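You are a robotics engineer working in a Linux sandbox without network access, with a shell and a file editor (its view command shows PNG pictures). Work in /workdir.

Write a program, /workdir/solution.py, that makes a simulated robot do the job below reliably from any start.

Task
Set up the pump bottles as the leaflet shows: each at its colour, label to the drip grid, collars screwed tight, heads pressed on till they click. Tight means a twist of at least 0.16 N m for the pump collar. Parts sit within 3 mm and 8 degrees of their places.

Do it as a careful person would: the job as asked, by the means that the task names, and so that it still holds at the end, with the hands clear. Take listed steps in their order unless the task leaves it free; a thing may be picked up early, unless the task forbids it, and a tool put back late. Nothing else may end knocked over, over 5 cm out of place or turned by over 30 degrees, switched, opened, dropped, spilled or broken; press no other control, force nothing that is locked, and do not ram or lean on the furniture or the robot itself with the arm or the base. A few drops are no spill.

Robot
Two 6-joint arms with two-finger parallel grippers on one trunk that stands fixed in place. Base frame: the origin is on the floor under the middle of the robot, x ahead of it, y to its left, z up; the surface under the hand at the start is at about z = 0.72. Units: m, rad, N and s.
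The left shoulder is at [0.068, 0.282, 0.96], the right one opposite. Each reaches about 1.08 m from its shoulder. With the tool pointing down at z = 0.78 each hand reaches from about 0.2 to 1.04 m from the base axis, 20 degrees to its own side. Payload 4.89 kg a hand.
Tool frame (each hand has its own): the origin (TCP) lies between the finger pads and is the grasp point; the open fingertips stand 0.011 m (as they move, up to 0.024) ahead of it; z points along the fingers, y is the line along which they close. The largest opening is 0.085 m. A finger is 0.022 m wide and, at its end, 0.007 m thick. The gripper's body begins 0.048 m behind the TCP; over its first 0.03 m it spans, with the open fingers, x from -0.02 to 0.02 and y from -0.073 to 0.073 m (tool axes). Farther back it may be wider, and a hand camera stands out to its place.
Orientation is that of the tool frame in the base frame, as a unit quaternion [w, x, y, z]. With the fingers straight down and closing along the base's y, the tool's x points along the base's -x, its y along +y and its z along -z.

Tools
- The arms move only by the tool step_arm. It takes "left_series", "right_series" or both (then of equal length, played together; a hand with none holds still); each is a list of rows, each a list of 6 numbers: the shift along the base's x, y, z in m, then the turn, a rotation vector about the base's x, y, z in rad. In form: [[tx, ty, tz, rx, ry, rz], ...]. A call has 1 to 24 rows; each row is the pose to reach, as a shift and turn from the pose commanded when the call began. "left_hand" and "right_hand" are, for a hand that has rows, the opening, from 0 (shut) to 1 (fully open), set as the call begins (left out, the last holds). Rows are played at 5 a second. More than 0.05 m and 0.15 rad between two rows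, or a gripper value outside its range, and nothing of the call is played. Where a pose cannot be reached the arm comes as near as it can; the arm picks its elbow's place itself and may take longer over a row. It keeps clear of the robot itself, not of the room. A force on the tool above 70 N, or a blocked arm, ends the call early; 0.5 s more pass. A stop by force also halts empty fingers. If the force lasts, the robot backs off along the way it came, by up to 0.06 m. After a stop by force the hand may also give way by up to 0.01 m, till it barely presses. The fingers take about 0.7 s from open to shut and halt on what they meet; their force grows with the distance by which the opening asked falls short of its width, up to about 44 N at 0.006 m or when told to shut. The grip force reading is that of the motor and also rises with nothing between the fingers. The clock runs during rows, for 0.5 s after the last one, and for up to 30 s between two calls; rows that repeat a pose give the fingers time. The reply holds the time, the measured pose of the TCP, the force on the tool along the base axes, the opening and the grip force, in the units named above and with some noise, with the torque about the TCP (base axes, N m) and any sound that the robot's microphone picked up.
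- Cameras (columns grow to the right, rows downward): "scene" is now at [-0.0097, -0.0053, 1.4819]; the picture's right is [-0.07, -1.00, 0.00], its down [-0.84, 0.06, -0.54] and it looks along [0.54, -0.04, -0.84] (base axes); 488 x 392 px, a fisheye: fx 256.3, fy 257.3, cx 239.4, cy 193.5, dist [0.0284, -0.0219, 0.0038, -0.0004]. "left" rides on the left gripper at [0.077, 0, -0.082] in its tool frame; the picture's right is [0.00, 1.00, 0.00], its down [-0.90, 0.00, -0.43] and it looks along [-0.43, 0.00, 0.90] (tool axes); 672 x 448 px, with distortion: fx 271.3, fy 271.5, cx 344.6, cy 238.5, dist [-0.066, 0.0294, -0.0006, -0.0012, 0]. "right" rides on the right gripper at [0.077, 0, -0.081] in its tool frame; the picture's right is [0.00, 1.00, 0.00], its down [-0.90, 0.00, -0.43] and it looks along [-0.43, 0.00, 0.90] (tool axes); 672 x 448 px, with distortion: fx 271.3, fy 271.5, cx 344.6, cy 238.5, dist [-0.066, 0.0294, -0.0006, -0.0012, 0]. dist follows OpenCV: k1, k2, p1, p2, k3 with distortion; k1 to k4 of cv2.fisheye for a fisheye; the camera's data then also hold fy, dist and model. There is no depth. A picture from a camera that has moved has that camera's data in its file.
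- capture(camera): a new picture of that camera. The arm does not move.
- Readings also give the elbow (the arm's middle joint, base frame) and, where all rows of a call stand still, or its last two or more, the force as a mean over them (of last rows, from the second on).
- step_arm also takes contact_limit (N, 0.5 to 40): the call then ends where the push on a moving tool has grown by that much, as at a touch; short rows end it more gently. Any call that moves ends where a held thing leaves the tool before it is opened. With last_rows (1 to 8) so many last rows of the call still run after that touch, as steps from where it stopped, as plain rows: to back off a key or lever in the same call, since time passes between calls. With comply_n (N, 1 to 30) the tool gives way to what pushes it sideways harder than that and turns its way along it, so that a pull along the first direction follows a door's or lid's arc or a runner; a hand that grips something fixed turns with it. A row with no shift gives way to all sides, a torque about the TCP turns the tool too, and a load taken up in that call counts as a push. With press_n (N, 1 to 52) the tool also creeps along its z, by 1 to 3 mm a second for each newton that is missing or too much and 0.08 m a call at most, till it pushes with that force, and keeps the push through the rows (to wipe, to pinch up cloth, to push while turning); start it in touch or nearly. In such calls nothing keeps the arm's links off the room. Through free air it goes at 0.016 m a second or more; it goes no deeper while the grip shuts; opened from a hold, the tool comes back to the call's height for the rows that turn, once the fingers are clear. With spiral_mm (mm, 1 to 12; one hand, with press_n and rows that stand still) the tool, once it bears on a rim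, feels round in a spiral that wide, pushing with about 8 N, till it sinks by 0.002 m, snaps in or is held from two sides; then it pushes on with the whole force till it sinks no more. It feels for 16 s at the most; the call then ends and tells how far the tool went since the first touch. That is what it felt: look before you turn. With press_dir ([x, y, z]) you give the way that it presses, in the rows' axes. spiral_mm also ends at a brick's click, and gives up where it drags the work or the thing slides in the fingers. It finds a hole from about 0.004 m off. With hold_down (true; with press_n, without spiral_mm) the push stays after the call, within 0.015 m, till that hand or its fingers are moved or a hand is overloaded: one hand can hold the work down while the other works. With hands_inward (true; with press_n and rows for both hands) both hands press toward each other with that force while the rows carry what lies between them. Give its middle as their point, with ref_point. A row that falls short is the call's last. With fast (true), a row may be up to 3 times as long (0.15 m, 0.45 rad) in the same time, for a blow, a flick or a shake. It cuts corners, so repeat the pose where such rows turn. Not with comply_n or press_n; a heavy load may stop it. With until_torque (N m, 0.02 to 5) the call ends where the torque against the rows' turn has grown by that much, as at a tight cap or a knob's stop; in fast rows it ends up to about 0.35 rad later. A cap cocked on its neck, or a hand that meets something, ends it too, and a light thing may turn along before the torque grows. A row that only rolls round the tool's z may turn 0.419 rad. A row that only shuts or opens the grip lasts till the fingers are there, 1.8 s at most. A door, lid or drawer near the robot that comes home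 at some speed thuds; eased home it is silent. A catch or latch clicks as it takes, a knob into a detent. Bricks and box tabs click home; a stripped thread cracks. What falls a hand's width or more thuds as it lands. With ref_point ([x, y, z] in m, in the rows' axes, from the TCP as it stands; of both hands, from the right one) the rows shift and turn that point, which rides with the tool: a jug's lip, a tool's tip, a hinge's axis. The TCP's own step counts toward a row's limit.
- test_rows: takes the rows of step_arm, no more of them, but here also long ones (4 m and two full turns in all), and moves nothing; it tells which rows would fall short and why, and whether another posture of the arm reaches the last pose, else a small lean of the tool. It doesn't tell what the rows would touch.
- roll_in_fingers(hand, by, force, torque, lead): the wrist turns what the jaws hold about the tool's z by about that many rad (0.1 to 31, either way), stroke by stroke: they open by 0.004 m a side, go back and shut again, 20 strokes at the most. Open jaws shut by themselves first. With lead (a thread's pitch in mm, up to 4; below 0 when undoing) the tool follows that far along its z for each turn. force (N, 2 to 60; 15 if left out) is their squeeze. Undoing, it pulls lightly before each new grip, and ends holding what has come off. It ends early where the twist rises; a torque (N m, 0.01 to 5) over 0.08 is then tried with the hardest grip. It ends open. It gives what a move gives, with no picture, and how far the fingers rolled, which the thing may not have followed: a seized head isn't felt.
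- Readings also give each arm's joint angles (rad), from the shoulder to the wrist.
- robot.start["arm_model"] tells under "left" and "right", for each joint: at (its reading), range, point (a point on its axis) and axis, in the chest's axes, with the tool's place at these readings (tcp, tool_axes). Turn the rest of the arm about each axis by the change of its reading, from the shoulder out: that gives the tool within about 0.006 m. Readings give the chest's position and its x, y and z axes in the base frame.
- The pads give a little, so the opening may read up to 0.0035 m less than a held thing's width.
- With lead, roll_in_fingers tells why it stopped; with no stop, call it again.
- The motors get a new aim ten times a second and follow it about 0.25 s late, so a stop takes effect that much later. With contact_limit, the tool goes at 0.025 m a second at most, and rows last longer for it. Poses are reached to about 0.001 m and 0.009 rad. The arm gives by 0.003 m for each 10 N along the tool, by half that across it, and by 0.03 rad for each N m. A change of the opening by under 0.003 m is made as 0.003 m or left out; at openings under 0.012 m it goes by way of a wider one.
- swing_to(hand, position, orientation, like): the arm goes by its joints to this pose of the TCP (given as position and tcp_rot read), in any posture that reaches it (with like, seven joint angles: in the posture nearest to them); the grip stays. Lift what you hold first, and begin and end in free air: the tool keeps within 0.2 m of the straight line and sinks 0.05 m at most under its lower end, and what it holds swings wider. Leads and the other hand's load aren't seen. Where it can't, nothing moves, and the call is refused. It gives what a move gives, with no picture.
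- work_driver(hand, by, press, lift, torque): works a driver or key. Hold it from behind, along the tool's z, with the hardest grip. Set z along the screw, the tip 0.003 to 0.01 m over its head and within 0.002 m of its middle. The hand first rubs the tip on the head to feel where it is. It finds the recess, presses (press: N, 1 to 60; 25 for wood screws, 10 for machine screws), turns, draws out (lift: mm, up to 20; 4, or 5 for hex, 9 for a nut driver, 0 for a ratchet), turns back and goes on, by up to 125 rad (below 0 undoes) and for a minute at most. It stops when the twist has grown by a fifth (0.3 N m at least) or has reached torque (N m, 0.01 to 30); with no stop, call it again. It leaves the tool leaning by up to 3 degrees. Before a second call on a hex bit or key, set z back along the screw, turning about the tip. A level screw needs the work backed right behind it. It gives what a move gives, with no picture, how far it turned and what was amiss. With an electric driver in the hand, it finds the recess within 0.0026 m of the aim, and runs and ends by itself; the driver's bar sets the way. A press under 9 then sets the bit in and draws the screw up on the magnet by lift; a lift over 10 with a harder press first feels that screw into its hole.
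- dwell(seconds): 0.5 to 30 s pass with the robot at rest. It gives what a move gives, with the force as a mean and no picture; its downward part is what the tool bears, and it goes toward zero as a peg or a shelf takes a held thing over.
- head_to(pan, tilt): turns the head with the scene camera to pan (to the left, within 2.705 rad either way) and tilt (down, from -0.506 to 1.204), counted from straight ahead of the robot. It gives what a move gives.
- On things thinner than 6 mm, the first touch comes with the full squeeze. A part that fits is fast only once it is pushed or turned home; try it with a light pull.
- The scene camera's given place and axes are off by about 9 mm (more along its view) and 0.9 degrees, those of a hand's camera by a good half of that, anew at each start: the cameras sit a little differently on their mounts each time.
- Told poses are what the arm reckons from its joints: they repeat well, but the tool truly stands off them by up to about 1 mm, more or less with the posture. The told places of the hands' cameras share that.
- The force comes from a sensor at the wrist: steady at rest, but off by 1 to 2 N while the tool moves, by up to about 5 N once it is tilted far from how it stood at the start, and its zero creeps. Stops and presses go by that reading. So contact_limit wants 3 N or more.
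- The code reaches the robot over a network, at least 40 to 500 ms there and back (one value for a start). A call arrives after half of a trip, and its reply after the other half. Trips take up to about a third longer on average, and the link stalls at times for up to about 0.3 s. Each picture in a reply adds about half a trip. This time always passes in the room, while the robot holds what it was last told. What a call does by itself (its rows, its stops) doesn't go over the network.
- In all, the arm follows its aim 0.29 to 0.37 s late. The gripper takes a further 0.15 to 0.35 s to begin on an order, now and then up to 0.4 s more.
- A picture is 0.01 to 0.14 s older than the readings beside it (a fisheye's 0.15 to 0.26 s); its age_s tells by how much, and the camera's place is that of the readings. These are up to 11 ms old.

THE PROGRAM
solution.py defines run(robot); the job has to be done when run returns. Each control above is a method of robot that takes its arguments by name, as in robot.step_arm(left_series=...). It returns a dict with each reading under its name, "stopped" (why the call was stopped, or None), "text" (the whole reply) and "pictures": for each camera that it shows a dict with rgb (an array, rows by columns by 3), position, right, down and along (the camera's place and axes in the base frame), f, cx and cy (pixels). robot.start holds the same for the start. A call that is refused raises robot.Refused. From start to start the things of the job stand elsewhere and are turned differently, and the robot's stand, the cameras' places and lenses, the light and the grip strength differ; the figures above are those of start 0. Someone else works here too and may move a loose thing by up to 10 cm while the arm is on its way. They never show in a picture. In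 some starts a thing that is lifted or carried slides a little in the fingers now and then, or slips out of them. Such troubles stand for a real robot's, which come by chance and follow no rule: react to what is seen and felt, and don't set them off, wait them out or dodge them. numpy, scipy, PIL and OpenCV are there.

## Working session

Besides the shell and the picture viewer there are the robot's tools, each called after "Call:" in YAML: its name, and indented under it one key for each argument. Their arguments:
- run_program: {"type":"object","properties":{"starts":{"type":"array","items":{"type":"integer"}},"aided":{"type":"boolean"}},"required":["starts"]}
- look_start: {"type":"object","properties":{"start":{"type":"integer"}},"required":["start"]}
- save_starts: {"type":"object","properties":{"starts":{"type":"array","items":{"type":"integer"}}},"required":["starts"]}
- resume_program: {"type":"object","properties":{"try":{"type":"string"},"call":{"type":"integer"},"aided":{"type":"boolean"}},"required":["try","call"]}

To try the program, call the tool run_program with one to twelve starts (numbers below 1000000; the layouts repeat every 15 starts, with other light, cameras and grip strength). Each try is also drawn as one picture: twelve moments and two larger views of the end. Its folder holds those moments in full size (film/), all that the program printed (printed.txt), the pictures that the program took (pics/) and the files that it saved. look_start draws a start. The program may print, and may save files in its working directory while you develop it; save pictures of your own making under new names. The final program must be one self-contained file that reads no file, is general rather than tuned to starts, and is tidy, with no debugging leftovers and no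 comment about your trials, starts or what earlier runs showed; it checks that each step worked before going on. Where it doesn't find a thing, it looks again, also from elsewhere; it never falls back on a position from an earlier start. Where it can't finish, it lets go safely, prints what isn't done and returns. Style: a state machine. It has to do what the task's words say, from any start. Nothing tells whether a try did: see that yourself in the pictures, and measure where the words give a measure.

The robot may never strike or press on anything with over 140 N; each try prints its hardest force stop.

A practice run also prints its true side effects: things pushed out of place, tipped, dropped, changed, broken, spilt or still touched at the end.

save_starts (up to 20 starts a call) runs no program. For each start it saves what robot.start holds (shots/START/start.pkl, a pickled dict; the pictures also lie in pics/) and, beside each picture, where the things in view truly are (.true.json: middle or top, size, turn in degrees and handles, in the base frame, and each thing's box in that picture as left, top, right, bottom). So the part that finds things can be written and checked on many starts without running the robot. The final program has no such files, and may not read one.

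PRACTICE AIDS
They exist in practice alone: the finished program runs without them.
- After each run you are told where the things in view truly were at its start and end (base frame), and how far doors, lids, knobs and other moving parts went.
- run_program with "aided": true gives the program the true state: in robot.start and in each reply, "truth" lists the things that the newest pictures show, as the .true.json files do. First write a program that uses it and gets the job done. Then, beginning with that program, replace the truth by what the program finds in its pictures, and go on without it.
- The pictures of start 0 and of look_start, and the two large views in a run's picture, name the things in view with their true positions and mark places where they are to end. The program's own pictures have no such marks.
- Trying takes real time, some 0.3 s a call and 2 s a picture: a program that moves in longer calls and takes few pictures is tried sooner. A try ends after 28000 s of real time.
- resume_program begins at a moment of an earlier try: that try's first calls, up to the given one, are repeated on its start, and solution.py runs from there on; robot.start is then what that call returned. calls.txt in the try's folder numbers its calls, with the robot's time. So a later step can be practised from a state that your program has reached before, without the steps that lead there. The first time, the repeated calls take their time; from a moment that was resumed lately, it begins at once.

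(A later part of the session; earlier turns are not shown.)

```bash
cd /workdir && cat src/f_job.py
```

```text
# ----------------------------------------------------------------------------------------------
# How each kind of thing is taken, and where it goes
# ----------------------------------------------------------------------------------------------

@dataclass(eq=False)
class Kind:
    """Lengths are in mm and angles in degrees; of several choices the first are liked best."""
    name: str
    shape: Shape
    look: Look
    tumbled: Tumbled
    period: float           # the turn after which it looks the same
    width: float            # between the pads
    tips: tuple             # how far above its origin the fingertips stay: low, or high enough for a tray's rim
    headings: tuple         # of the tool, in the thing's frame
    lift: float             # how far it is drawn straight up
    entry: float            # how far above its seat it begins to go on or in
    loose_at: float = 0     # how far above its seat it may stop while it isn't fastened
    tilts: tuple = (0, 5, -5, 10, -10, 15, 20, 25, 30, 35, 40)

    def grip(self, heading=90, tilt=0, tips=None):
        """The tool's pose in the thing's frame."""
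        axes, slope = tool_axes(heading * DEG, tilt * DEG), np.sin(tilt * DEG)
        point = EZ * ((tips or self.tips[0]) + 11 * abs(slope)) + turn(EZ * heading * DEG) @ EX * 9 * slope
        return Pose(point * MM - axes[:, 2] * fingertip(self.width * MM), axes)

    def spins(self, step):
        """The turns, in its own frame, after which it looks the same."""
        return [Pose().spun(spin * DEG) for spin in np.arange(0, 360, max(self.period, step))]

    def rolled(self, pose):
        """The poses that look different to which it can roll between the pads."""
        return [pose @ Pose().spun(spin * DEG) for spin in (range(-40, 41, 10) if self.period == 360 else (0,))]

    def turned_like(self, pose, other):
        """Of the poses that look the same, the one that is turned most like the other."""
        change = (other.inverse() @ pose).yaw
        return pose @ Pose().spun(wrap(change, self.period * DEG) - change)


ROUND = 0.01
GRID_KIND = Kind("drip grid", GRID, GRID_LOOK, GRID_TUMBLED, period=180, width=36, tips=(7, 11.7), headings=(180,),
                 lift=30, entry=4.6)
BOTTLE_KINDS = {colour: Kind(f"{colour} bottle", BOTTLE, bottle_look(colour), bottle_tumbled(colour), period=360, width=24,
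                             tips=(99.5,), headings=(130, 115, 145, 100, 160, 85, 175, 70, 190, 45, 215), lift=30,
                             entry=STAND_TOP - STAND_FLOOR, tilts=tuple(range(20, 66, 5))) for colour in COLOURS}
INSERT_KIND = Kind("insert", INSERT, INSERT_LOOK, INSERT_TUMBLED, period=ROUND, width=14, tips=(4.5,), headings=(90,),
                   lift=95, entry=84)
COLLAR_KIND = Kind("collar", COLLAR_TOP, COLLAR_LOOK, COLLAR_TUMBLED, period=ROUND, width=32, tips=(3, 11.9),
                   headings=(90,), lift=25, entry=STEM_TOP - COLLAR_SEAT, loose_at=THREAD_START - COLLAR_SEAT)
HEAD_KIND = Kind("head", HEAD, HEAD_LOOK, HEAD_TUMBLED, period=360, width=21, tips=(2, 12.5),
                 headings=(90, 75, 105, 60, 120), lift=25, entry=STEM_TOP - HEAD_SEAT, loose_at=5)
KINDS = (GRID_KIND, *BOTTLE_KINDS.values(), INSERT_KIND, COLLAR_KIND, HEAD_KIND)


@dataclass(eq=False)
class Thing:
    kind: Kind
    pose: Pose
    astray: bool = False    # it doesn't stand upright on a floor
    views: tuple = ()       # in which it was last seen from near

    @property
    def shape(self):
        return self.kind.tumbled.shape if self.astray else self.kind.shape

    @property
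    def middle(self):
        return self.pose.at(self.shape.middle)

    def fit(self, views, screens):
        if self.astray:
            return self.kind.tumbled.fit(self.pose, views, screens)
        return fit_shape(self.kind.look.shape, self.pose, views, standing(self.pose, height=2 * MM), screens=screens)


@dataclass(eq=False)
class Step:
    """One thing to be put in its place. The place is in the stand's frame, the seat is that far above it (mm)."""
    name: str
    kind: Kind
    place: Pose
    height: float = 0.0
    fastened: bool = False
    done: bool = False

    @property
    def seat(self):
        return self.place.raised(self.height * MM)


def leaflet_steps(tab_colours):
    pockets = {colour: Pose(np.array([x, POCKET_Y, STAND_FLOOR]) * MM) for colour, x in zip(tab_colours, POCKET_X)}
    steps = [Step("drip grid in its frame", GRID_KIND, Pose(np.array([0, GRID_Y, STAND_FLOOR]) * MM))]
    steps += [Step(f"{colour} bottle at its tab", BOTTLE_KINDS[colour], place) for colour, place in pockets.items()]
    for kind, height, how in ((INSERT_KIND, BOTTLE_HEIGHT, "in"), (COLLAR_KIND, COLLAR_SEAT, "tight on"),
                              (HEAD_KIND, HEAD_SEAT, "clicked onto")):
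        steps += [Step(f"{kind.name} {how} the {colour} bottle", kind, place, height) for colour, place in pockets.items()]
    return steps


LYING, UPTURNED = 50 * DEG, 130 * DEG     # the leans from which a thing counts as such
RIGHTING_TILTS = (45, 60, 30, -60, -45, -75)


def gape(width):
    """The opening with which the fingers come and go."""
    return width + 9 * MM


def lowest(shape, pose):
    return pose.at(shape.skin)[:, 2].min()


@dataclass(eq=False)
class Plan:
    """A way to take a thing."""
    cost: float
    pose: Pose          # of the thing, turned as it will be seated
    grip: Pose          # the tool's pose in the thing's frame
    width: float        # between the pads
    rest: Pose = None   # how it is to stand on a floor, if it can't go straight to its seat
    room: float = None  # around the hand as it takes the thing

    @property
    def take(self):
        return self.pose @ self.grip


class Planner:
    """Chooses how to take one kind of thing to a seat, among these obstacles and not at the shunned poses."""

    def __init__(self, kind, seat, obstacles, shunned):
        self.kind, self.seat, self.shunned = kind, seat, shunned
        self.trays = [pose for shape, pose in obstacles if shape is TRAY]
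        self.points = np.vstack([pose.at(shape.skin) for shape, pose in obstacles])

    def clearance(self, width, tool):
        """The least room, up to 20 mm, that the hand and the wrist have on the way to a pose and from it."""
        gripper, joints = gripper_shape(round(gape(width), 3), True), Posture(tool).joints
        points = self.points[self.points[:, 2] > lowest(gripper, tool)]
        rooms = [min(cdist(points, joints).min(initial=1), joints[:, 2].min() - TRAY_Z) - JOINT_RADIUS,
                 tool.at(gripper.skin[gripper.skin[:, 2] < -15 * MM])[:, 2].min() - TRAY_Z]
        points = points[np.linalg.norm(points - tool.p, axis=1) < 0.2]
        way = (tool, backed(tool, 0.03), backed(tool, 0.06), tool.raised(0.04))
        return min(rooms + [-gripper.depth(pose.local(points)).max(initial=-20 * MM) for pose in way])

    def usual_ways(self, pose):
        """Grips with which a thing that is about upright goes straight to its seat."""
        kind = self.kind
        for (h, heading), (t, tilt), (k, tips) in itertools.product(*map(enumerate, (kind.headings, kind.tilts, kind.tips))):
            for spin in kind.spins(15):
                yield Plan(0.4 * h + 0.5 * t + 6 * k, pose @ spin, kind.grip(heading, tilt, tips), kind.width * MM)

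    def righting_ways(self, pose):
        """Grips with which a thing that lies can be stood up, or one that stands on its head laid down."""
        tips = self.kind.tips[:1]
        if pose.lean > UPTURNED:
            yield from self.ways(pose, {30: -60, -60: 30}, tips)
        elif self.kind is not INSERT_KIND:
            yield from self.ways(pose, {tilt: tilt for tilt in RIGHTING_TILTS}, tips)
        else:
            for plan in self.ways(pose, {tilt: tilt for tilt in RIGHTING_TILTS}, tips):
                yield from (Plan(plan.cost, pose @ spin, spin.inverse() @ plan.grip, plan.width) for spin in self.kind.spins(30))

    def shifting_ways(self, pose):
        """Grips with which a thing can only be moved, as it is, to where there is more room."""
        kind = self.kind
        if LYING < pose.lean < UPTURNED:
            tilts = {tilt + side: tilt for tilt in (0, 15, 30, -15, -30, 40, 50) for side in (-90, 90)}
            yield from self.ways(pose, tilts, np.arange(kind.tips[0], kind.shape.low[2] / MM, -30))
        elif kind is not INSERT_KIND:
            yield from self.ways(pose, {tilt: tilt for tilt in (0, 15, 30)}, kind.tips)

    def ways(self, pose, tilts, all_tips):
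        """Grips on a thing in any pose. The tilts lead from the tool's tilt on the thing to that at putting it down."""
        kind, shape = self.kind, self.kind.tumbled.shape
        frame, headings = upturned(shape) if pose.lean > UPTURNED else Pose(), range(0, 360, 15)
        if LYING < pose.lean < UPTURNED:
            level = np.arctan2(pose.R[2, 1], pose.R[2, 0]) / DEG
            headings = [level + aside for aside in (0, 180, -25, 25, 155, 205)] + [0, 90, 180, 270]
        corners = lattice((-11, 11), (-20, 20), fingertip(kind.width * MM) / MM) * MM
        for heading, (t, tilt), tips in itertools.product(headings, enumerate(tilts), all_tips):
            take = pose @ frame @ kind.grip(heading, tilt, tips)
            take = take.raised(max(lowest(shape, pose) + 1.5 * MM - take.at(corners)[:, 2].min(), 0))
            if take.R[2, 2] < -0.3 and reachable(take, 0):
                for grip, width in self.pinch(pose.inverse() @ take):
                    rest = Pose(R=tool_axes(0, tilts[tilt] * DEG)) @ grip.inverse()
                    rest = rest.shifted(-np.r_[rest.at(shape.middle)[:2], lowest(shape, rest)])
                    awkward = rest.at(shape.middle)[2] + np.linalg.norm(grip.p - shape.middle) / 3
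                    yield Plan(0.3 * t + 10 * abs(take.R[2, 1]) + awkward / (5 * MM), pose, grip, width, rest)

    def pinch(self, grip):
        """The grip centred on what lies between the pads, and the width of that; nothing if they can't hold it."""
        tip = fingertip(self.kind.width * MM) / MM
        points = lattice(np.arange(-11, 12, 2), np.arange(-40, 40, 0.5), tip - np.arange(0, 30, 1.5)) * MM
        met = points[self.kind.tumbled.shape.depth(grip.at(points)) > -0.25 * MM]
        if len(met):
            first, last = (met[np.abs(met[:, 1] - y) < 0.7 * MM].mean(0) for y in (met[:, 1].min(), met[:, 1].max()))
            width = np.ptp(met[:, 1])
            if (self.kind.width - 1.5) * MM < width < 50 * MM and unit(last - first)[1] > 0.95:
                yield grip @ Pose(EY * (first + last) / 2), width

    def best(self, ways):
        """The best of the ways that the arm can follow, with room for the hand, or None."""
        kind, plans = self.kind, []
        for plan in ways:
            take = plan.take
            if reachable(take, kind.lift * MM) and (plan.rest or reachable(self.seat @ plan.grip, (kind.entry + 10) * MM)):
                plan.cost += abs(Posture(take).roll)
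                plan.cost += 4 * sum(take.distance(other) < 4 * MM and take.angle(other) < 0.4 for other in self.shunned)
                plans.append(plan)
        while plans:
            plan = min(plans, key=lambda plan: plan.cost)
            if plan.room is None:
                plan.room = self.clearance(plan.width, plan.take)
                plan.cost += max(12 - plan.room / MM, 0) ** 2 / 8
                if plan.room > 0:
                    continue
            elif self.layby(plan) if plan.rest else self.clearance(plan.width, self.seat @ plan.grip) > 1 * MM:
                return plan
            plans.remove(plan)
        return None

    def onward(self, pose):
        """The best way to bring the thing from this pose to its seat, or nearer to standing upright."""
        return self.best(self.usual_ways(pose) if pose.lean < LYING else self.righting_ways(pose))

    def plan(self, pose):
        return self.onward(pose) or self.best(self.shifting_ways(pose))

    def layby(self, plan):
        """A pose in a tray in which the thing can be put down and from which it can be taken again, or None."""
        spots = np.reshape([tray.at(lattice((-70, -35, 0, 35, 70), (-90, -45, 0, 45, 90), 4) * MM)
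                            for tray in self.trays], (-1, 3))
        choices = []
        for spot, room in zip(spots, cdist(spots[:, :2], self.points[:, :2]).min(1)):
            for pose in (Pose.upright(*spot, yaw * DEG) @ plan.rest for yaw in range(0, 360, 30)):
                put = pose @ plan.grip
                if room > 40 * MM and reachable(put, 0.1):
                    cost = 8 * np.linalg.norm(spot - SHOULDER) - 25 * min(room, 0.08) + 0.3 * abs(Posture(put).roll)
                    choices.append((cost, pose))
        for _, pose in sorted(choices, key=lambda choice: choice[0])[:120]:
            if self.clearance(plan.width, pose @ plan.grip) > 6 * MM and self.onward(pose):
                return pose
        return None


# ----------------------------------------------------------------------------------------------
# The job
# ----------------------------------------------------------------------------------------------

DOWN = [0, 0, -1]
CLEAR_Z = 1.08                  # of the TCP, above everything on the table
TABLE_CIRCLE = (0.7, 0.1), 0.6  # the part of the table that the arm can serve
MOST_VISITS = 12                # of one state for one step
SEEN = 0.42                     # the share of a thing's edges that tells that it is at its seat
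TIGHT = 0.27                    # N m, with a margin over the twist that is asked
COLLAR_FREE = 42 * MM           # the opening at which the fingers turn around a collar,
COLLAR_TOUCHED = 30 * MM        # and that at which they grip it lightly
STROKE_END = 2.6                # of the wrist's last joint, either way


class State(enum.Enum):
    PARK = enum.auto()
    SURVEY = enum.auto()
    CALIBRATE = enum.auto()
    TAKE_STOCK = enum.auto()
    CHOOSE = enum.auto()
    LOOK_AROUND = enum.auto()
    APPROACH = enum.auto()
    GRASP = enum.auto()
    SET_DOWN = enum.auto()
    CARRY = enum.auto()
    SEAT = enum.auto()
    VERIFY = enum.auto()
    TIGHTEN = enum.auto()
    ALIGN = enum.auto()
    PRESS = enum.auto()
    RETIGHTEN = enum.auto()
    RECOVER = enum.auto()
    INSPECT = enum.auto()
    GIVE_UP = enum.auto()
    DONE = enum.auto()


class Job:
    """Each state has the method of its name, which returns the next state."""

    def __init__(self, robot):
        self.robot, self.arm = robot, Arm(robot, "left")
        self.visits = Counter()
        self.views = []         # of the last survey
        self.stand = None       # its pose
        self.furniture = []     # shapes and poses of the trays and the leaflet
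        self.holes = []         # of the rack: where inserts were seen to hang, the latest first
        self.loose = []         # the things that lie about
        self.steps = []
        self.step = None        # the one in hand
        self.thing = None       # the thing for that step
< truncated lines 303-519 >
..._axes(0))).bearing + (0, 25, -25)[(self.visits[State.LOOK_AROUND] - 1) % 3] * DEG
        views = []
        for aside in (-100, 0, 100):
            self.travel(self.over(self.arm.vantage(middle, bearing + aside * DEG, 0, 0.28)), opening=FULL_OPENING)
            views.append(self.arm.look())
        self.follow_stand(min(views, key=lambda view: view.camera.level_distance(self.stand)))
        self.search(kind, views, middle, 0.24, fallen=True)
        for thing in self.loose:
            if not thing.views and np.linalg.norm((thing.middle - middle)[:2]) < 0.08:
                thing.views = views
        return State.CHOOSE

    # ---- taking a thing to its place

    def choose(self):
        """Take the leaflet's next step with the nearest thing that it can use, or first with one that has fallen."""
        waiting = [step for step in self.steps if not step.done]
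        if not waiting:
            return State.INSPECT
        pairs = [(step, thing) for step in waiting for thing in self.loose
                 if thing.kind is step.kind and step.kind.shape is waiting[0].kind.shape]
        if not pairs:
            return State.SURVEY
        self.step, self.thing = min(pairs, key=lambda pair: np.linalg.norm(pair[1].pose.p - SHOULDER) - pair[1].astray)
        return State.APPROACH

    def approach(self):
        """Hover over the thing and see whether it is still there."""
        thing, kind = self.thing, self.thing.kind
        if thing.astray and not thing.views:
            return State.LOOK_AROUND
        self.plan = self.planner().plan(thing.pose)
        if self.plan is None:
            print(f"No way to take the {kind.name} where it is.")
            return State.SURVEY
        pose, take = self.plan.pose, self.plan.take
        self.travel(within_reach(backed(take, max(self.safe_height(take) - take.p[2], 0.04))), opening=gape(self.plan.width))
        if thing.astray:
            thing.pose = pose
            return State.GRASP
        thing.views = [self.arm.look()]
        fits = find(kind.look, thing.views, pose.p, 0.13, self.obstacles(), hints=[pose])
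        if not fits:
            return State.LOOK_AROUND
        thing.pose = kind.turned_like(min((fit.pose for fit in fits), key=pose.distance), pose)
        return State.GRASP if thing.pose.distance(pose) < 6 * MM and thing.pose.angle(pose) < 12 * DEG else State.APPROACH

    def grasp(self):
        """Look again from just above the thing; then come down, shut the fingers and lift it."""
        arm, thing, kind, plan = self.arm, self.thing, self.thing.kind, self.plan
        take = thing.pose @ plan.grip
        free = arm.move(backed(take, 0.03), stride=8 * MM, contact_limit=5)
        view = arm.look()
        near, both = (thing.fit(views, self.obstacles()) for views in ([view], [*thing.views, view]))
        thing.views = ()
        if free and near.support > 0.5 and both.support > 0.5 and both.pose.distance(thing.pose) < 6 * MM:
            thing.pose = kind.turned_like(both.pose, thing.pose)
            sag = min((z - thing.pose.p[2] for z in kind.look.floors), key=abs)
            thing.pose = thing.pose.raised(0.7 * sag if abs(sag) < 1.5 * MM and not thing.astray else 0)
            take = thing.pose @ plan.grip
            free = arm.move(take, stride=4 * MM, contact_limit=5)
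            if free:
                plan.grip = thing.pose.inverse() @ arm.pose
                arm.set_fingers(0)
                self.holding = self.still_holding()
                if self.holding:
                    arm.move(arm.pose.raised(kind.lift * MM), stride=15 * MM, rest=0)
                    return State.CARRY
                arm.set_fingers(gape(plan.width))
        if not free:
            self.shunned.append(take)
        arm.move(backed(arm.pose, 0.04))
        return State.APPROACH

    def set_down(self):
        """Turn a fallen thing up and put it into a tray, from where it can be taken the usual way."""
        arm, thing, plan = self.arm, self.thing, self.plan
        layby = self.planner().layby(plan)
        if layby is None:
            return State.GIVE_UP
        self.travel(self.over(layby @ plan.grip))
        before = plan.grip
        self.follow_load(arm.look())
        if plan.grip.angle(before) > 8 * DEG:
            return State.SET_DOWN
        put = layby @ plan.grip
        arm.move(put.raised(0.02))
        free_push = arm.push
        arm.move(put.raised(-5 * MM), stride=2 * MM, contact_limit=4)
        arm.ease(free_push)
        arm.set_fingers(gape(plan.width))
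        self.holding, thing.pose, thing.astray = False, layby, layby.lean > 10 * DEG
        arm.move(backed(arm.pose, 0.04), stride=0.01)
        return State.APPROACH

    def carry(self):
        """Bring the thing high over its seat and see whether the stand is still there."""
        if self.plan.rest:
            return State.SET_DOWN
        self.travel(self.over(self.stand @ self.step.seat @ self.plan.grip))
        if not self.still_holding():
            return State.RECOVER
        view, before = self.arm.look(), self.stand
        self.follow_load(view)
        if not self.follow_stand(view):
            return State.SURVEY
        return State.SEAT if self.stand.distance(before) < 15 * MM else State.CARRY

    def seat(self):
        """Line the thing up just over its seat, lower it until it touches, and let go if it is in."""
        arm, kind = self.arm, self.step.kind
        arm.move((self.stand @ self.step.seat @ self.plan.grip).raised((kind.entry + 10) * MM))
        view, before = arm.look(), self.stand
        self.follow_load(view)
        if not self.follow_stand(view) or self.stand.distance(before) > 6 * MM:
            return State.CARRY
        seat = self.seat_in(self.step, view, self.load())
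        put = seat @ self.plan.grip
        arm.move(put.raised((kind.entry + 3) * MM), stride=4 * MM)
        free_push = arm.push

        def stands_proud(height=kind.loose_at):
            return (arm.pose.p[2] - put.p[2]) / MM > height + 2

        if kind.entry > 20:
            arm.move(put.raised((kind.loose_at + 6) * MM), stride=4 * MM, rest=0, contact_limit=4)
        if not arm.reply["stopped"]:
            arm.move(put.raised(-3 * MM), stride=1 * MM, contact_limit=4)
        if stands_proud() and self.visits[State.SEAT] > 1 and self.still_holding():
            arm.rest(press_n=8, press_dir=DOWN, spiral_mm=2)
        if kind is HEAD_KIND and not stands_proud(kind.entry):
            self.step.fastened = self.work_on(seat, put)
        if not self.still_holding():
            return State.RECOVER
        if stands_proud():
            arm.move(arm.pose.raised(put.p[2] + (kind.entry + 10) * MM - arm.pose.p[2]), stride=10 * MM)
            return State.SEAT
        arm.ease(free_push)
        arm.set_fingers(gape(self.plan.width))
        self.holding = self.thing.astray = False
        return State.VERIFY

    def verify(self):
        """Look at what was done. A collar or a head is never taken off again: the bottle would come with it."""
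        step, kind = self.step, self.step.kind
        self.arm.move(backed(self.arm.pose, 0.04), stride=0.02, rest=0)
        seat, fit = self.examine(step)
        if fit.support < SEEN:
            self.thing.pose, step.fastened = seat, False
            return State.LOOK_AROUND
        pose = self.thing.pose = kind.turned_like(fit.pose, seat)
        down = pose.p[2] + pose.lean * kind.shape.high[0] < seat.p[2] + 3.5 * MM
        if kind is HEAD_KIND and abs(wrap(pose.yaw - seat.yaw)) > 4.5 * DEG:
            self.thing.pose = Pose.upright(*seat.p[:2], pose.p[2], pose.yaw)
            return State.ALIGN
        if kind.loose_at:
            self.thing.pose = seat.raised(pose.p[2] - seat.p[2])
            if not (step.fastened and down):
                step.fastened = False
                return State.TIGHTEN if kind is COLLAR_KIND else State.PRESS
            if not self.collar().fastened:
                return State.RETIGHTEN
        elif not down or pose.level_distance(seat) > 2.2 * MM or pose.angle(seat) > 6 * DEG:
            return State.APPROACH
        step.done = True
        self.loose.remove(self.thing)
        self.visits.clear()
        self.shunned.clear()
        return State.CHOOSE

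    # ---- fastening

    def tighten(self):
        """Run the collar down in strokes with a light grip, slowly near its seat, then twist it tight."""
        arm, collar = self.arm, self.thing.pose
        if not self.straddle(collar):
            return State.VERIFY
        height = arm.pose.p[2]
        quick = (collar.p[2] - (self.stand @ self.step.seat).p[2] - 1.6 * MM) / THREAD_LEAD
        turned = 0.0
        while turned < 36 and not self.step.fastened:
            arm.roll(STROKE_END - arm.wrist, height - arm.pose.p[2])
            arm.move(Pose((*collar.p[:2], height), arm.pose.R))
            free_push, free_twist = arm.push, arm.twist
            arm.set_fingers(COLLAR_TOUCHED)
            seated = False
            while not seated and arm.wrist > 0.2 - STROKE_END:
                start = arm.wrist
                angle = min(start + STROKE_END, quick - turned if turned < quick - 0.1 else 0.9)
                sink = angle * THREAD_LEAD + (1 * MM if arm.push - free_push < 2 else 0)
                ran = arm.roll(-angle, -sink, 0.4 if turned < quick - 0.1 else 0.04, until_torque=0.08)
                turned += start - arm.wrist
                seated = not ran or arm.twist - free_twist > 0.12
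            if seated:
                self.step.fastened = self.twist_tight(free_push, free_twist)
                turned += 1
            height = arm.pose.p[2]
            arm.ease(free_push)
            arm.set_fingers(COLLAR_FREE)
        return State.VERIFY

    def straddle(self, collar):
        """Lower the open fingers around a collar on its bottle; tells whether they got there."""
        take = collar.raised(1 * MM) @ COLLAR_KIND.grip()
        self.arm.move(take.raised(0.05), opening=COLLAR_FREE, rest=0)
        return self.arm.move(take, stride=5 * MM, contact_limit=5)

    def twist_tight(self, free_push, free_twist):
        """With the hardest grip, bearing down to steady the stand, turn in small steps; tells whether it is tight."""
        arm = self.arm
        arm.set_fingers(0)
        arm.move(arm.pose.raised(-GIVE * np.clip(7 - arm.push + free_push, 0, 7)))
        for _ in range(25):
            twist = arm.twist - free_twist
            if twist > TIGHT or arm.wrist < -2.95:
                break
            arm.roll(-0.012 if twist > 0.1 else -0.02)
        return arm.twist - free_twist > TIGHT

    def work_on(self, seat, put):
        """Press the held head onto its stem, easing it on with slight twists; tells whether it clicked."""
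        arm, twists = self.arm, np.outer((1, 1, 0, -1, -1, 0) * 2, (0, 0, 0, 0, 0, 0.08))
        self.collar().fastened = False
        arm.rest(4, press_n=10, press_dir=DOWN)
        for force in (15, 18, 18, 20, 20, 22):
            if not arm.heard_click and arm.pose.p[2] > put.p[2] - 1 * MM:
                arm.step(twists, press_n=force, press_dir=DOWN, ref_point=(seat.p - arm.pose.p).tolist())
        return arm.heard_click

    def align(self):
        """Turn the head on its stem until its spout faces the grid."""
        arm, head = self.arm, self.thing.pose
        self.collar().fastened = False
        take = head.raised(2 * MM) @ HEAD_KIND.grip()
        arm.move(take.raised(0.025), opening=gape(HEAD_KIND.width * MM))
        if arm.move(take, stride=4 * MM, contact_limit=5):
            arm.set_fingers(0)
            arm.roll(wrap(self.stand.yaw - head.yaw), pace=0.06, until_torque=0.15)
            arm.set_fingers(gape(HEAD_KIND.width * MM))
        return State.VERIFY

    def press(self):
        """Push the head home with the shut fingertips, harder and harder until it clicks."""
        arm, reach = self.arm, HEAD.high[2] + fingertip(0)
        self.collar().fastened = False
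        touch = Pose(self.thing.pose.at(EZ * reach), tool_axes(self.stand.yaw + np.pi / 2))
        home = (self.stand @ self.step.seat).p[2] + reach
        arm.move(touch.raised(0.025), rest=0)
        arm.move(touch.raised(6 * MM), opening=0, rest=5)
        free_push = arm.push
        arm.move(touch.raised(-4 * MM), stride=2 * MM, contact_limit=4)
        for force in (20, 30, 40, 52):
            if not self.step.fastened:
                arm.rest(6, press_n=force)
                self.step.fastened = arm.heard_click or arm.pose.p[2] < home + 1.5 * MM
        arm.ease(free_push)
        return State.VERIFY

    def retighten(self):
        """Work on a head can jolt its collar loose: twist the collar tight once more."""
        arm, collar = self.arm, self.collar()
        if self.straddle(Pose.upright(*self.thing.pose.p[:2], (self.stand @ collar.seat).p[2], self.stand.yaw + 10 * DEG)):
            free_push = arm.push
            collar.fastened = self.twist_tight(free_push, arm.twist)
            arm.ease(free_push)
            arm.set_fingers(COLLAR_FREE)
        return State.VERIFY

    # ---- troubles and the end

    def recover(self):
        """After a stopped move: go on with what is still held, else see where it has got to."""
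        arm = self.arm
        dropped = self.holding and not self.still_holding()
        if dropped:
            self.holding = False
            self.thing.pose = arm.pose @ self.plan.grip.inverse()
            if self.thing.pose.level_distance(self.stand @ self.step.seat) < 15 * MM:
                return State.VERIFY
        elif not self.holding and self.plan:
            arm.set_fingers(max(arm.opening, gape(self.plan.width)))
        arm.move(within_reach(arm.pose.raised(0.04)), stride=0.02)
        return State.CARRY if self.holding else State.LOOK_AROUND if dropped else State.SURVEY

    def inspect(self):
        """See that the grid and the heads are still there, and take the hand away."""
        self.thing = None
        for step in self.steps:
            if step.kind in (GRID_KIND, HEAD_KIND) and self.examine(step)[1].support < SEEN:
                step.done = step.fastened = False
                return State.SURVEY
        self.arm.move(within_reach(self.arm.pose.raised(CLEAR_Z - self.arm.pose.p[2])))
        return State.DONE

    def give_up(self):
        """Put back what is held and take the hand away."""
        arm = self.arm
        if self.holding and self.still_holding():
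            put = self.thing.pose @ self.plan.grip
            self.travel(put.raised(self.thing.kind.lift * MM))
            arm.move(put.raised(-4 * MM), stride=3 * MM, contact_limit=4)
        if self.plan:
            arm.set_fingers(max(arm.opening, gape(self.plan.width)))
        self.holding = False
        arm.move(backed(arm.pose, 0.04), within_reach(arm.pose.raised(max(CLEAR_Z - arm.pose.p[2], 0.04))))
        return State.DONE


def run(robot):
    Job(robot).run()
```

```bash
cd /workdir && sed -n 300,525p src/f_job.py
```

```text
        self.steps = []
        self.step = None        # the one in hand
        self.thing = None       # the thing for that step
        self.plan = None        # how that thing is taken
        self.holding = False
        self.shunned = []       # poses of the tool at which a grasp failed

    def run(self):
        state = State.PARK
        while state is not State.DONE:
            self.visits[state] += 1
            if self.visits[state] > MOST_VISITS:
                state = State.GIVE_UP
            try:
                state = getattr(self, state.name.lower())()
            except (Stopped, self.robot.Refused) as trouble:
                print(f"Interrupted in {state.name}: {trouble}")
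                state = State.DONE if state is State.GIVE_UP else State.RECOVER
        undone = [step.name for step in self.steps if not step.done] if self.steps else ["all; the stand wasn't found"]
        print("Not done: " + "; ".join(undone) if undone else "The pump bottles are set up.")

    # ---- what is known

    def assembly(self):
        """The stand with all that is in its place."""
        return Assembly([(STAND, Pose())] + [(step.kind.shape, step.seat) for step in self.steps if step.done])

    def rack(self):
        """Its shape and pose, once both its outer holes are known."""
        return [(RACK, Pose.upright(*(a + b) / 2, np.arctan2(*(b - a)[1::-1])))
                for a, b in itertools.combinations(self.holes, 2) if abs(np.linalg.norm(a - b) / MM - RACK_SPAN) < 4][:1]

    def around(self):
        """The shapes and poses of what isn't part of the stand, without the thing being worked on."""
        return self.furniture + self.rack() + [(thing.shape, thing.pose) for thing in self.loose if thing is not self.thing]

    def obstacles(self):
        return [(shape, self.stand @ place) for shape, place in self.assembly().parts] + self.around()

    def load(self):
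        return [(self.thing.shape, self.arm.pose @ self.plan.grip.inverse())] if self.holding else []

    def planner(self):
        return Planner(self.step.kind, self.stand @ self.step.seat, self.obstacles(), self.shunned)

    def safe_height(self, tool):
        """The height of the TCP at which the hand and its load pass over what stands on their way to a pose."""
        way, top = np.linspace(self.arm.pose.p, tool.p, 12), TRAY_Z + BOTTLE_HEIGHT * MM
        for shape, pose in self.obstacles():
            points = pose.at(shape.skin)
            if shape is LEAFLET:
                points = points[cdist(points[:, :2], way[:, :2]).min(1) < 0.1]
            top = points[:, 2].max(initial=top)
        carried = [(gripper_shape(0.03, True), Pose())] + [(shape, self.plan.grip.inverse()) for shape, _ in self.load()]
        return top + 25 * MM - min(lowest(shape, Pose(R=at.R) @ place) for at in (tool, self.arm.pose) for shape, place in carried)

    def over(self, tool):
        """The pose at the safe height, or where it is if that is higher, as far as the arm reaches."""
        return within_reach(tool.raised(max(self.safe_height(tool) - tool.p[2], 0)))

    def travel(self, goal, **options):
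        self.arm.travel(goal, self.safe_height(goal), **options)

    def collar(self):
        """The step of the collar on the bottle that is being worked on."""
        return next(step for step in self.steps if step.kind is COLLAR_KIND and step.place is self.step.place)

    def still_holding(self):
        return abs(self.arm.opening - self.plan.width) < 4 * MM

    def missing(self, kind):
        """How many things of a kind are needed and not known."""
        return sum(step.kind is kind and not step.done for step in self.steps) - sum(thing.kind is kind for thing in self.loose)

    def search(self, kind, views, centre, radius, fallen=False):
        """Add the missing things of a kind that stand within a circle, and on request those that have fallen there."""
        if not self.missing(kind):
            return
        fits = find(kind.look, views, centre, radius, self.obstacles())
        found = [(fit.support + 0.1, Thing(kind, fit.pose)) for fit in fits]
        if fallen and sum(fit.support > 0.8 for fit in fits) < self.missing(kind):
            fits = kind.tumbled.find(views, centre, radius, self.obstacles(), hints=[fit.pose for fit in fits])
            found += [(fit.support, Thing(kind, fit.pose, astray=True)) for fit in fits]
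            found.sort(key=lambda rated: -rated[0])
        for _, thing in found:
            if self.missing(kind) and all(np.linalg.norm(other.middle - thing.middle) > 15 * MM for other in self.loose):
                self.loose.append(thing)
                if kind is INSERT_KIND and not thing.astray:
                    self.holes.insert(0, thing.pose.p)

    def follow_stand(self, view):
        """Bring the stand's pose up to date; tells whether it was seen."""
        look, hiding = replace(STAND_LOOK, shape=self.assembly(), support=0.5), self.around() + self.load()
        fits = [fit_shape(look.shape, self.stand, [view], standing(self.stand), screens=hiding)]
        if fits[0].support < 0.76 or fits[0].count < 150:
            fits = find(look, [view], self.stand.p, 0.15, hiding, hints=[fits[0].pose])
        if fits:
            self.stand = Pose.upright(*fits[0].pose.p, fits[0].pose.yaw)
        return bool(fits)

    def follow_load(self, view):
        """Bring the grip up to date: the thing may have slid, swung or rolled between the pads."""
        (shape, held), = self.load()
        ahead, across, along = self.arm.pose.R.T
        pads = self.arm.pose.at(EZ * 18 * MM)

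        def fit(pose, play, reaches):
            return fit_shape(shape, pose, [view], [
                slide(ahead, max(play, 0.7) * MM), slide(across, 0.5 * MM), slide(along, play * MM),
                swing(across, pads, 1.5 * play * DEG), swing(ahead, pads, 0.3 * DEG),
                swing(pose.R[:, 2], pose.p, 5 * DEG)], reaches)

        def best_near(poses):
            return max((fit(pose, *search) for pose in poses for search in ((0.7, (5, 3, 2, 1.5)), (2.5, (9, 6, 4, 2, 1.5)))),
                       key=lambda other: other.support)

        best, moved = fit(held, 0.25, (3, 2, 1.5)), best_near(self.thing.kind.rolled(held))
        if moved.support > best.support + 0.08:
            best = moved
        if best.support < 0.65:
            swung = best_near(Pose(pads, turn(across * angle * DEG)) @ held.shifted(along * slip * MM - pads)
                              for angle in range(-48, 49, 8) for slip in (0, 4))
            swung = best_near(self.thing.kind.rolled(swung.pose))
            if swung.support > best.support + 0.15:
                best = swung
        if best.support > 0.4:
            self.plan.grip = best.pose.inverse() @ self.arm.pose

    def seat_in(self, step, view, screens):
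        """Where a step's thing belongs; a bottle has a little play in its pocket."""
        place = self.stand @ step.place
        stack = [(other.kind.shape, Pose(EZ * other.height * MM)) for other in self.steps
                 if other.done and other.place is step.place and other is not step]
        if stack:
            others = [(shape, pose) for shape, pose in self.obstacles() if pose.level_distance(place) > 5 * MM]
            fit = fit_shape(Assembly(stack), place, [view], standing(place, 0.7 * MM, 0.2 * MM), (3, 2, 1.5),
                            others + screens)
            if fit.support > 0.5 and fit.pose.distance(place) < 2.5 * MM:
                place = Pose(fit.pose.p, place.R)
        return place.raised(step.height * MM)

    def examine(self, step):
        """Look for a step's thing at or a little above its seat, from other sides too if need be."""
        kind, sightings = step.kind, []
        for heading in (90, 130, 50):
            above = Pose((self.stand @ step.seat).p, tool_axes(self.stand.yaw + heading * DEG))
            self.travel(self.over(above), opening=FULL_OPENING)
            view = self.arm.look()
            self.follow_stand(view)
            seat = self.stand @ step.seat
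            seat = self.seat_in(step, view, [(kind.shape, seat), (kind.shape, seat.raised(kind.loose_at * MM))])
            hiding = [(shape, pose.raised(-1.2 * MM)) for shape, pose in self.obstacles()
                      if shape is not kind.shape or pose.distance(seat) > 5 * MM]
            for pose in (pose.raised(height * MM) for pose in kind.rolled(seat) for height in (0, 4.5, 9)):
                freedoms = standing(pose, 0.2 * MM, 3 * MM) + [swing(axis, pose.p, 0.5 * DEG) for axis in (EX, EY)]
                sightings.append((seat, fit_shape(kind.shape, pose, [view], freedoms, screens=hiding)))
            if max(fit.support for _, fit in sightings) > 0.55:
                break
        return max(sightings, key=lambda sighting: sighting[1].evidence)

    # ---- getting to know the table

    def park(self):
        spare = Arm(self.robot, "right")
        spare.move(spare.pose.raised(1.1 - spare.pose.p[2]), Pose((0.35, -0.55, 1.1), spare.pose.R))
        return State.SURVEY

    def survey(self):
        """Take pictures of the whole table, each time from other places, and find the stand in them."""
        aside = (0, 10, -8)[(self.visits[State.SURVEY] - 1) % 3]
        self.views = []
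        for radius, tilt, bearings in ((0.58, 0, (5, -25, -55)), (0.78, 15, (-55, -25, 5))):
            for bearing in (np.array(bearings) + aside) * DEG:
                point = (*(SHOULDER + turn(EZ * bearing) @ EX * radius)[:2], CLEAR_Z)
                self.arm.travel(Pose(point, tool_axes(bearing, tilt * DEG)), CLEAR_Z,
                                opening=None if self.holding else FULL_OPENING)
                self.views.append(self.arm.look())
                self.views[-1].screens += self.load()
        look, freedoms = replace(STAND_LOOK, shape=self.assembly()), standing if self.steps else adrift
        fits = [fit for view in self.views for fit in find(look, [view], *TABLE_CIRCLE, freedoms=freedoms)]
        if not fits:
            return State.SURVEY
        pose = max(fits, key=lambda fit: fit.evidence).pose
        self.stand = Pose.upright(*pose.p[:2], TABLE_Z, pose.yaw)
        return State.CALIBRATE if not self.steps else State.CARRY if self.holding else State.TAKE_STOCK

    def calibrate(self):
        """Look at the stand from several sides to learn how the camera sits, and read its tabs."""
        close = []
        for heading, tilt in ((160, 0), (90, 25), (25, 0), (90, -10)):
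            middle = self.stand.at(EZ * 25 * MM)
            self.travel(self.arm.vantage(middle, self.stand.yaw + heading * DEG, tilt * DEG, 0.24))
            close.append(self.arm.look())
        fit = calibrate_mount(self.views + close, self.stand)
        if fit.support < 0.65:
            return State.SURVEY
        self.stand, self.arm.mount = fit.pose, close[0].mount
        tabs = self.stand.at(np.array(TABS) * MM)
        self.steps = leaflet_steps(max(itertools.permutations(COLOURS), key=lambda colours: sum(
            view.feature(colour, tab).sum() for view in close for colour, tab in zip(colours, tabs))))
        return State.TAKE_STOCK

    def take_stock(self):
        """Find all else in the survey's pictures; at a second try also what has fallen."""
        self.loose, self.thing = [], None
        self.furniture = [(look.shape, fit.pose) for look, number in ((TRAY_LOOK, 2), (LEAFLET_LOOK, 1))
                          for fit in find(look, self.views, *TABLE_CIRCLE)[:number]]
        for kind in KINDS:
            self.search(kind, self.views, *TABLE_CIRCLE)
        if self.step is None and self.visits[State.TAKE_STOCK] == 1 and any(map(self.missing, KINDS)):
            return State.SURVEY
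        for kind in KINDS:
            self.search(kind, self.views, *TABLE_CIRCLE, fallen=True)
        return State.CHOOSE

    def look_around(self):
        """It isn't known where or how the thing lies: look at its last known place from three sides."""
        kind, middle = self.thing.kind, np.r_[self.thing.middle[:2], TABLE_Z + 30 * MM]
        self.loose, self.thing = [thing for thing in self.loose if thing is not self.thing], None
        bearing = Posture(Pose(middle, tool_axes(0))).bearing + (0, 25, -25)[(self.visits[State.LOOK_AROUND] - 1) % 3] * DEG
        views = []
        for aside in (-100, 0, 100):
            self.travel(self.over(self.arm.vantage(middle, bearing + aside * DEG, 0, 0.28)), opening=FULL_OPENING)
            views.append(self.arm.look())
        self.follow_stand(min(views, key=lambda view: view.camera.level_distance(self.stand)))
        self.search(kind, views, middle, 0.24, fallen=True)
```

```bash
cd /workdir && cat src/e_arm.py; cat dev/twist.py; cat dev/mkdrop.sh
```

```text
# ----------------------------------------------------------------------------------------------
# The arms
# ----------------------------------------------------------------------------------------------

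FULL_OPENING = 0.085
SHOULDER = np.array([0.06, 0.42, 0.96])     # where the first two axes of the left arm meet
LONGEST_STRETCH = 0.803
JOINT_RADIUS = 0.065
GIVE = 0.5 * MM                             # how far the arm yields to a newton along the tool


def tool_axes(heading, tilt=0.0):
    """The tool pointing down, then leant by tilt toward a heading; its camera trails behind."""
    return turn(EZ * heading) @ turn(-EY * tilt) @ np.diag([-1.0, 1.0, -1.0])


class Posture:
    """How the left arm stands for a pose of its tool."""

    def __init__(self, tool):
        along = tool.R[:, 2]
        wrist = tool.p - along * 0.242
        x, y, _ = wrist - SHOULDER
        self.bearing = np.arctan2(y, x) + np.arcsin(min(0.134 / np.hypot(x, y), 1))
        across = turn(EZ * self.bearing) @ EY
        link = unit(np.cross(along, across))
        bend = wrist - 0.1 * link
        self.joints = np.array([tool.p - along * 0.17, wrist, bend, bend + 0.127 * across])
        self.stretch = np.linalg.norm(np.cross(bend - SHOULDER, across))    # of upper arm and forearm
        self.roll = np.arctan2(-link @ tool.R[:, 1], -link @ tool.R[:, 0])  # of the wrist's last joint
        self.possible = self.stretch < LONGEST_STRETCH and abs(self.roll) < 2.8 and abs(along @ across) < 0.9


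def reachable(tool, rise):
    """Whether the arm reaches a pose, and one that much higher."""
    return Posture(tool).possible and Posture(tool.raised(rise)).possible


def within_reach(tool):
    """The pose, drawn toward the shoulder as far as the arm's length demands."""
    for _ in range(100):
        if Posture(tool).stretch < LONGEST_STRETCH:
            break
        tool = tool.shifted(unit((SHOULDER - tool.p) * (1, 1, 0)) * 4 * MM)
    return tool


def backed(tool, height):
    """The pose that much higher on the line along which the open fingers come and go."""
    way = EZ - tool.R[:, 2]
    return tool.shifted(way * height / way[2])


class Stopped(Exception):
    """A move ended early that was not meant to."""


class Arm:
    def __init__(self, robot, side):
        self.robot, self.side = robot, side
        self.reply = robot.start
        self.pose = self.measured()
        self.mount = Pose()
        self.told_mounts = []
        self._note_camera(robot.start["pictures"][side])

    def reading(self, name):
        return np.array(self.reply[f"{self.side}_{name}"])

    def measured(self):
        w, x, y, z = self.reading("tcp_rot")
        return Pose(self.reading("position"), Rotation.from_quat([x, y, z, w]).as_matrix())

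    @property
    def opening(self):
        return float(self.reading("opening"))

    @property
    def wrist(self):
        return self.reading("joint angles")[-1]

    @property
    def push(self):
        return self.reading("ft_force")[2]

    @property
    def twist(self):
        return self.reading("ft_torque")[2]

    @property
    def heard_click(self):
        sounds = [line for line in self.reply["text"].splitlines() if "heard" in line]
        return any("snap" in line or "click" in line for line in sounds)

    def _note_camera(self, picture):
        """Average the camera's told place on the tool; it then gives the tool's pose with less noise."""
        told = told_pose(picture)
        self.told_mounts.append(self.measured().inverse() @ told)
        turns = Rotation.from_matrix([m.R for m in self.told_mounts])
        self.told_mount = Pose(np.median([m.p for m in self.told_mounts], 0), turns.mean().as_matrix())
        self.pose = told @ self.told_mount.inverse()

    def look(self):
        picture = self.robot.capture(camera=self.side)["pictures"][self.side]
        self._note_camera(picture)
        return View(picture, self.mount, [(gripper_shape(round(self.opening, 4)), self.pose)])

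    def vantage(self, point, heading, tilt, distance):
        """The tool's pose from which the camera sees a point from this far, clear of the fingers."""
        axes = tool_axes(heading, tilt)
        camera = Pose(R=axes) @ self.told_mount
        return within_reach(Pose(point - camera.at(unit(np.array([0, -0.14, 1])) * distance), axes))

    def step(self, rows, opening=None, **options):
        """One call with rows that count from the pose commanded last; tells whether they ran to their end."""
        options[f"{self.side}_series"] = np.asarray(rows, float).tolist()
        if opening is not None:
            options[f"{self.side}_hand"] = float(np.clip(opening / FULL_OPENING, 0, 1))
        self.reply = self.robot.step_arm(**options)
        self.pose = self.measured()
        if self.reply["stopped"] and not options.keys() & {"contact_limit", "until_torque", "press_n"}:
            raise Stopped(self.reply["stopped"])
        return not self.reply["stopped"]

    def rest(self, rows=3, **options):
        return self.step(np.zeros((rows, 6)), **options)

    def set_fingers(self, opening):
        self.rest(1, opening=opening)

    def move(self, *goals, stride=0.04, rest=2, **options):
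        """Go through the goals in straight lines, a stride for each row, and rest at the last."""
        poses, start = [], self.pose
        for goal in goals:
            spin = turn_of(goal.R @ start.R.T)
            n = int(max(start.distance(goal) / stride, np.linalg.norm(spin) / 0.125)) + 1
            poses += [Pose(start.p + (goal.p - start.p) * k / n, turn(spin * k / n) @ start.R) for k in range(1, n + 1)]
            start = goal
        poses += [start] * rest
        for first in range(0, len(poses), 24):
            batch = poses[first:first + 24]
            if not self.step([np.r_[p.p - self.pose.p, turn_of(p.R @ self.pose.R.T)] for p in batch], **options):
                return False
            if self.pose.distance(batch[-1]) < 1.5 * MM:
                self.pose = batch[-1]
        return True

    def travel(self, goal, height, **options):
        """Go to a pose by way of a height, turning the way that the wrist's range allows."""
        start, end = (within_reach(p.raised(max(height - p.p[2], 0))) for p in (self.pose, goal))
        first, last = Posture(start), Posture(end)
        spin = last.roll - first.roll + wrap(last.bearing - first.bearing)
        lean = turn_of(end.spun(-spin).R @ start.R.T)
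        shares = np.linspace(0, 1, int(abs(spin) / 1.2) + 2)
        way = [Pose(start.p + (end.p - start.p) * k, turn(lean * k) @ start.R).spun(spin * k) for k in shares]
        self.move(*map(within_reach, way), goal, **options)
        if self.pose.distance(goal) > 10 * MM:
            raise Stopped("the arm fell short")

    def roll(self, angle, rise=0.0, pace=0.4, **options):
        """Turn the upright tool about its axis in one call, rising evenly."""
        n = int(np.ceil(abs(angle) / pace - 1e-6)) or 1
        shares = np.minimum(np.arange(1, min(n + 2, 24) + 1) / n, 1)
        return self.step(np.outer(shares, (0, 0, rise, 0, 0, angle)), **options)

    def ease(self, free_push):
        """Back off until the tool no longer bears on what is under it."""
        for _ in range(3):
            if self.push - free_push > 2:
                self.move(self.pose.raised(0.9 * GIVE * (self.push - free_push)))
import sys,glob,re
# per head: wiggles until the click; then how far the collar turned in the check (degrees) and the torque reached
for d in sorted(glob.glob(f'/workdir/runs/{sys.argv[1]}_start*')):
    L=open(d+'/trace.txt').read().split('\n'); out=[]
    for i,l in enumerate(L):
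        if not re.match(r'SEAT \d+ head|RETIGHTEN',l): continue
        seg=[]
        for m in L[i+1:]:
            if re.match('[A-Z]',m): break
            if m.startswith('  #') and ' j' in m: seg.append(m)
        if l.startswith('SEAT'): out.append('| w%d%s'%(sum('ref_p' in m for m in seg),'*' if any('snap' in m for m in seg) else '?'))
        else:
            j=[float(re.search(r' j(\S+)',m)[1]) for m in seg]; T=[float(re.search(r'Tz (\S+)',m)[1]) for m in seg]
            out.append('%.0fdeg %.2f'%((j[1]-j[-1])*57.3,max(T)))
    print(d.split('/')[-1],' '.join(out))
#!/bin/sh
# usage: mkdrop.sh "'grid','bottle at'" share seed [only]
cd /workdir; ./build.sh; cat dev/drop1.py >> solution.py; echo "DROP,SHARE,SEED=($1,),$2,$3" >> solution.py
[ -n "$4" ] && cat >> solution.py <<EE
_steps0=leaflet_steps
def leaflet_steps(c): return _steps0(c)[:$4]
EE
python3 -m py_compile solution.py
```

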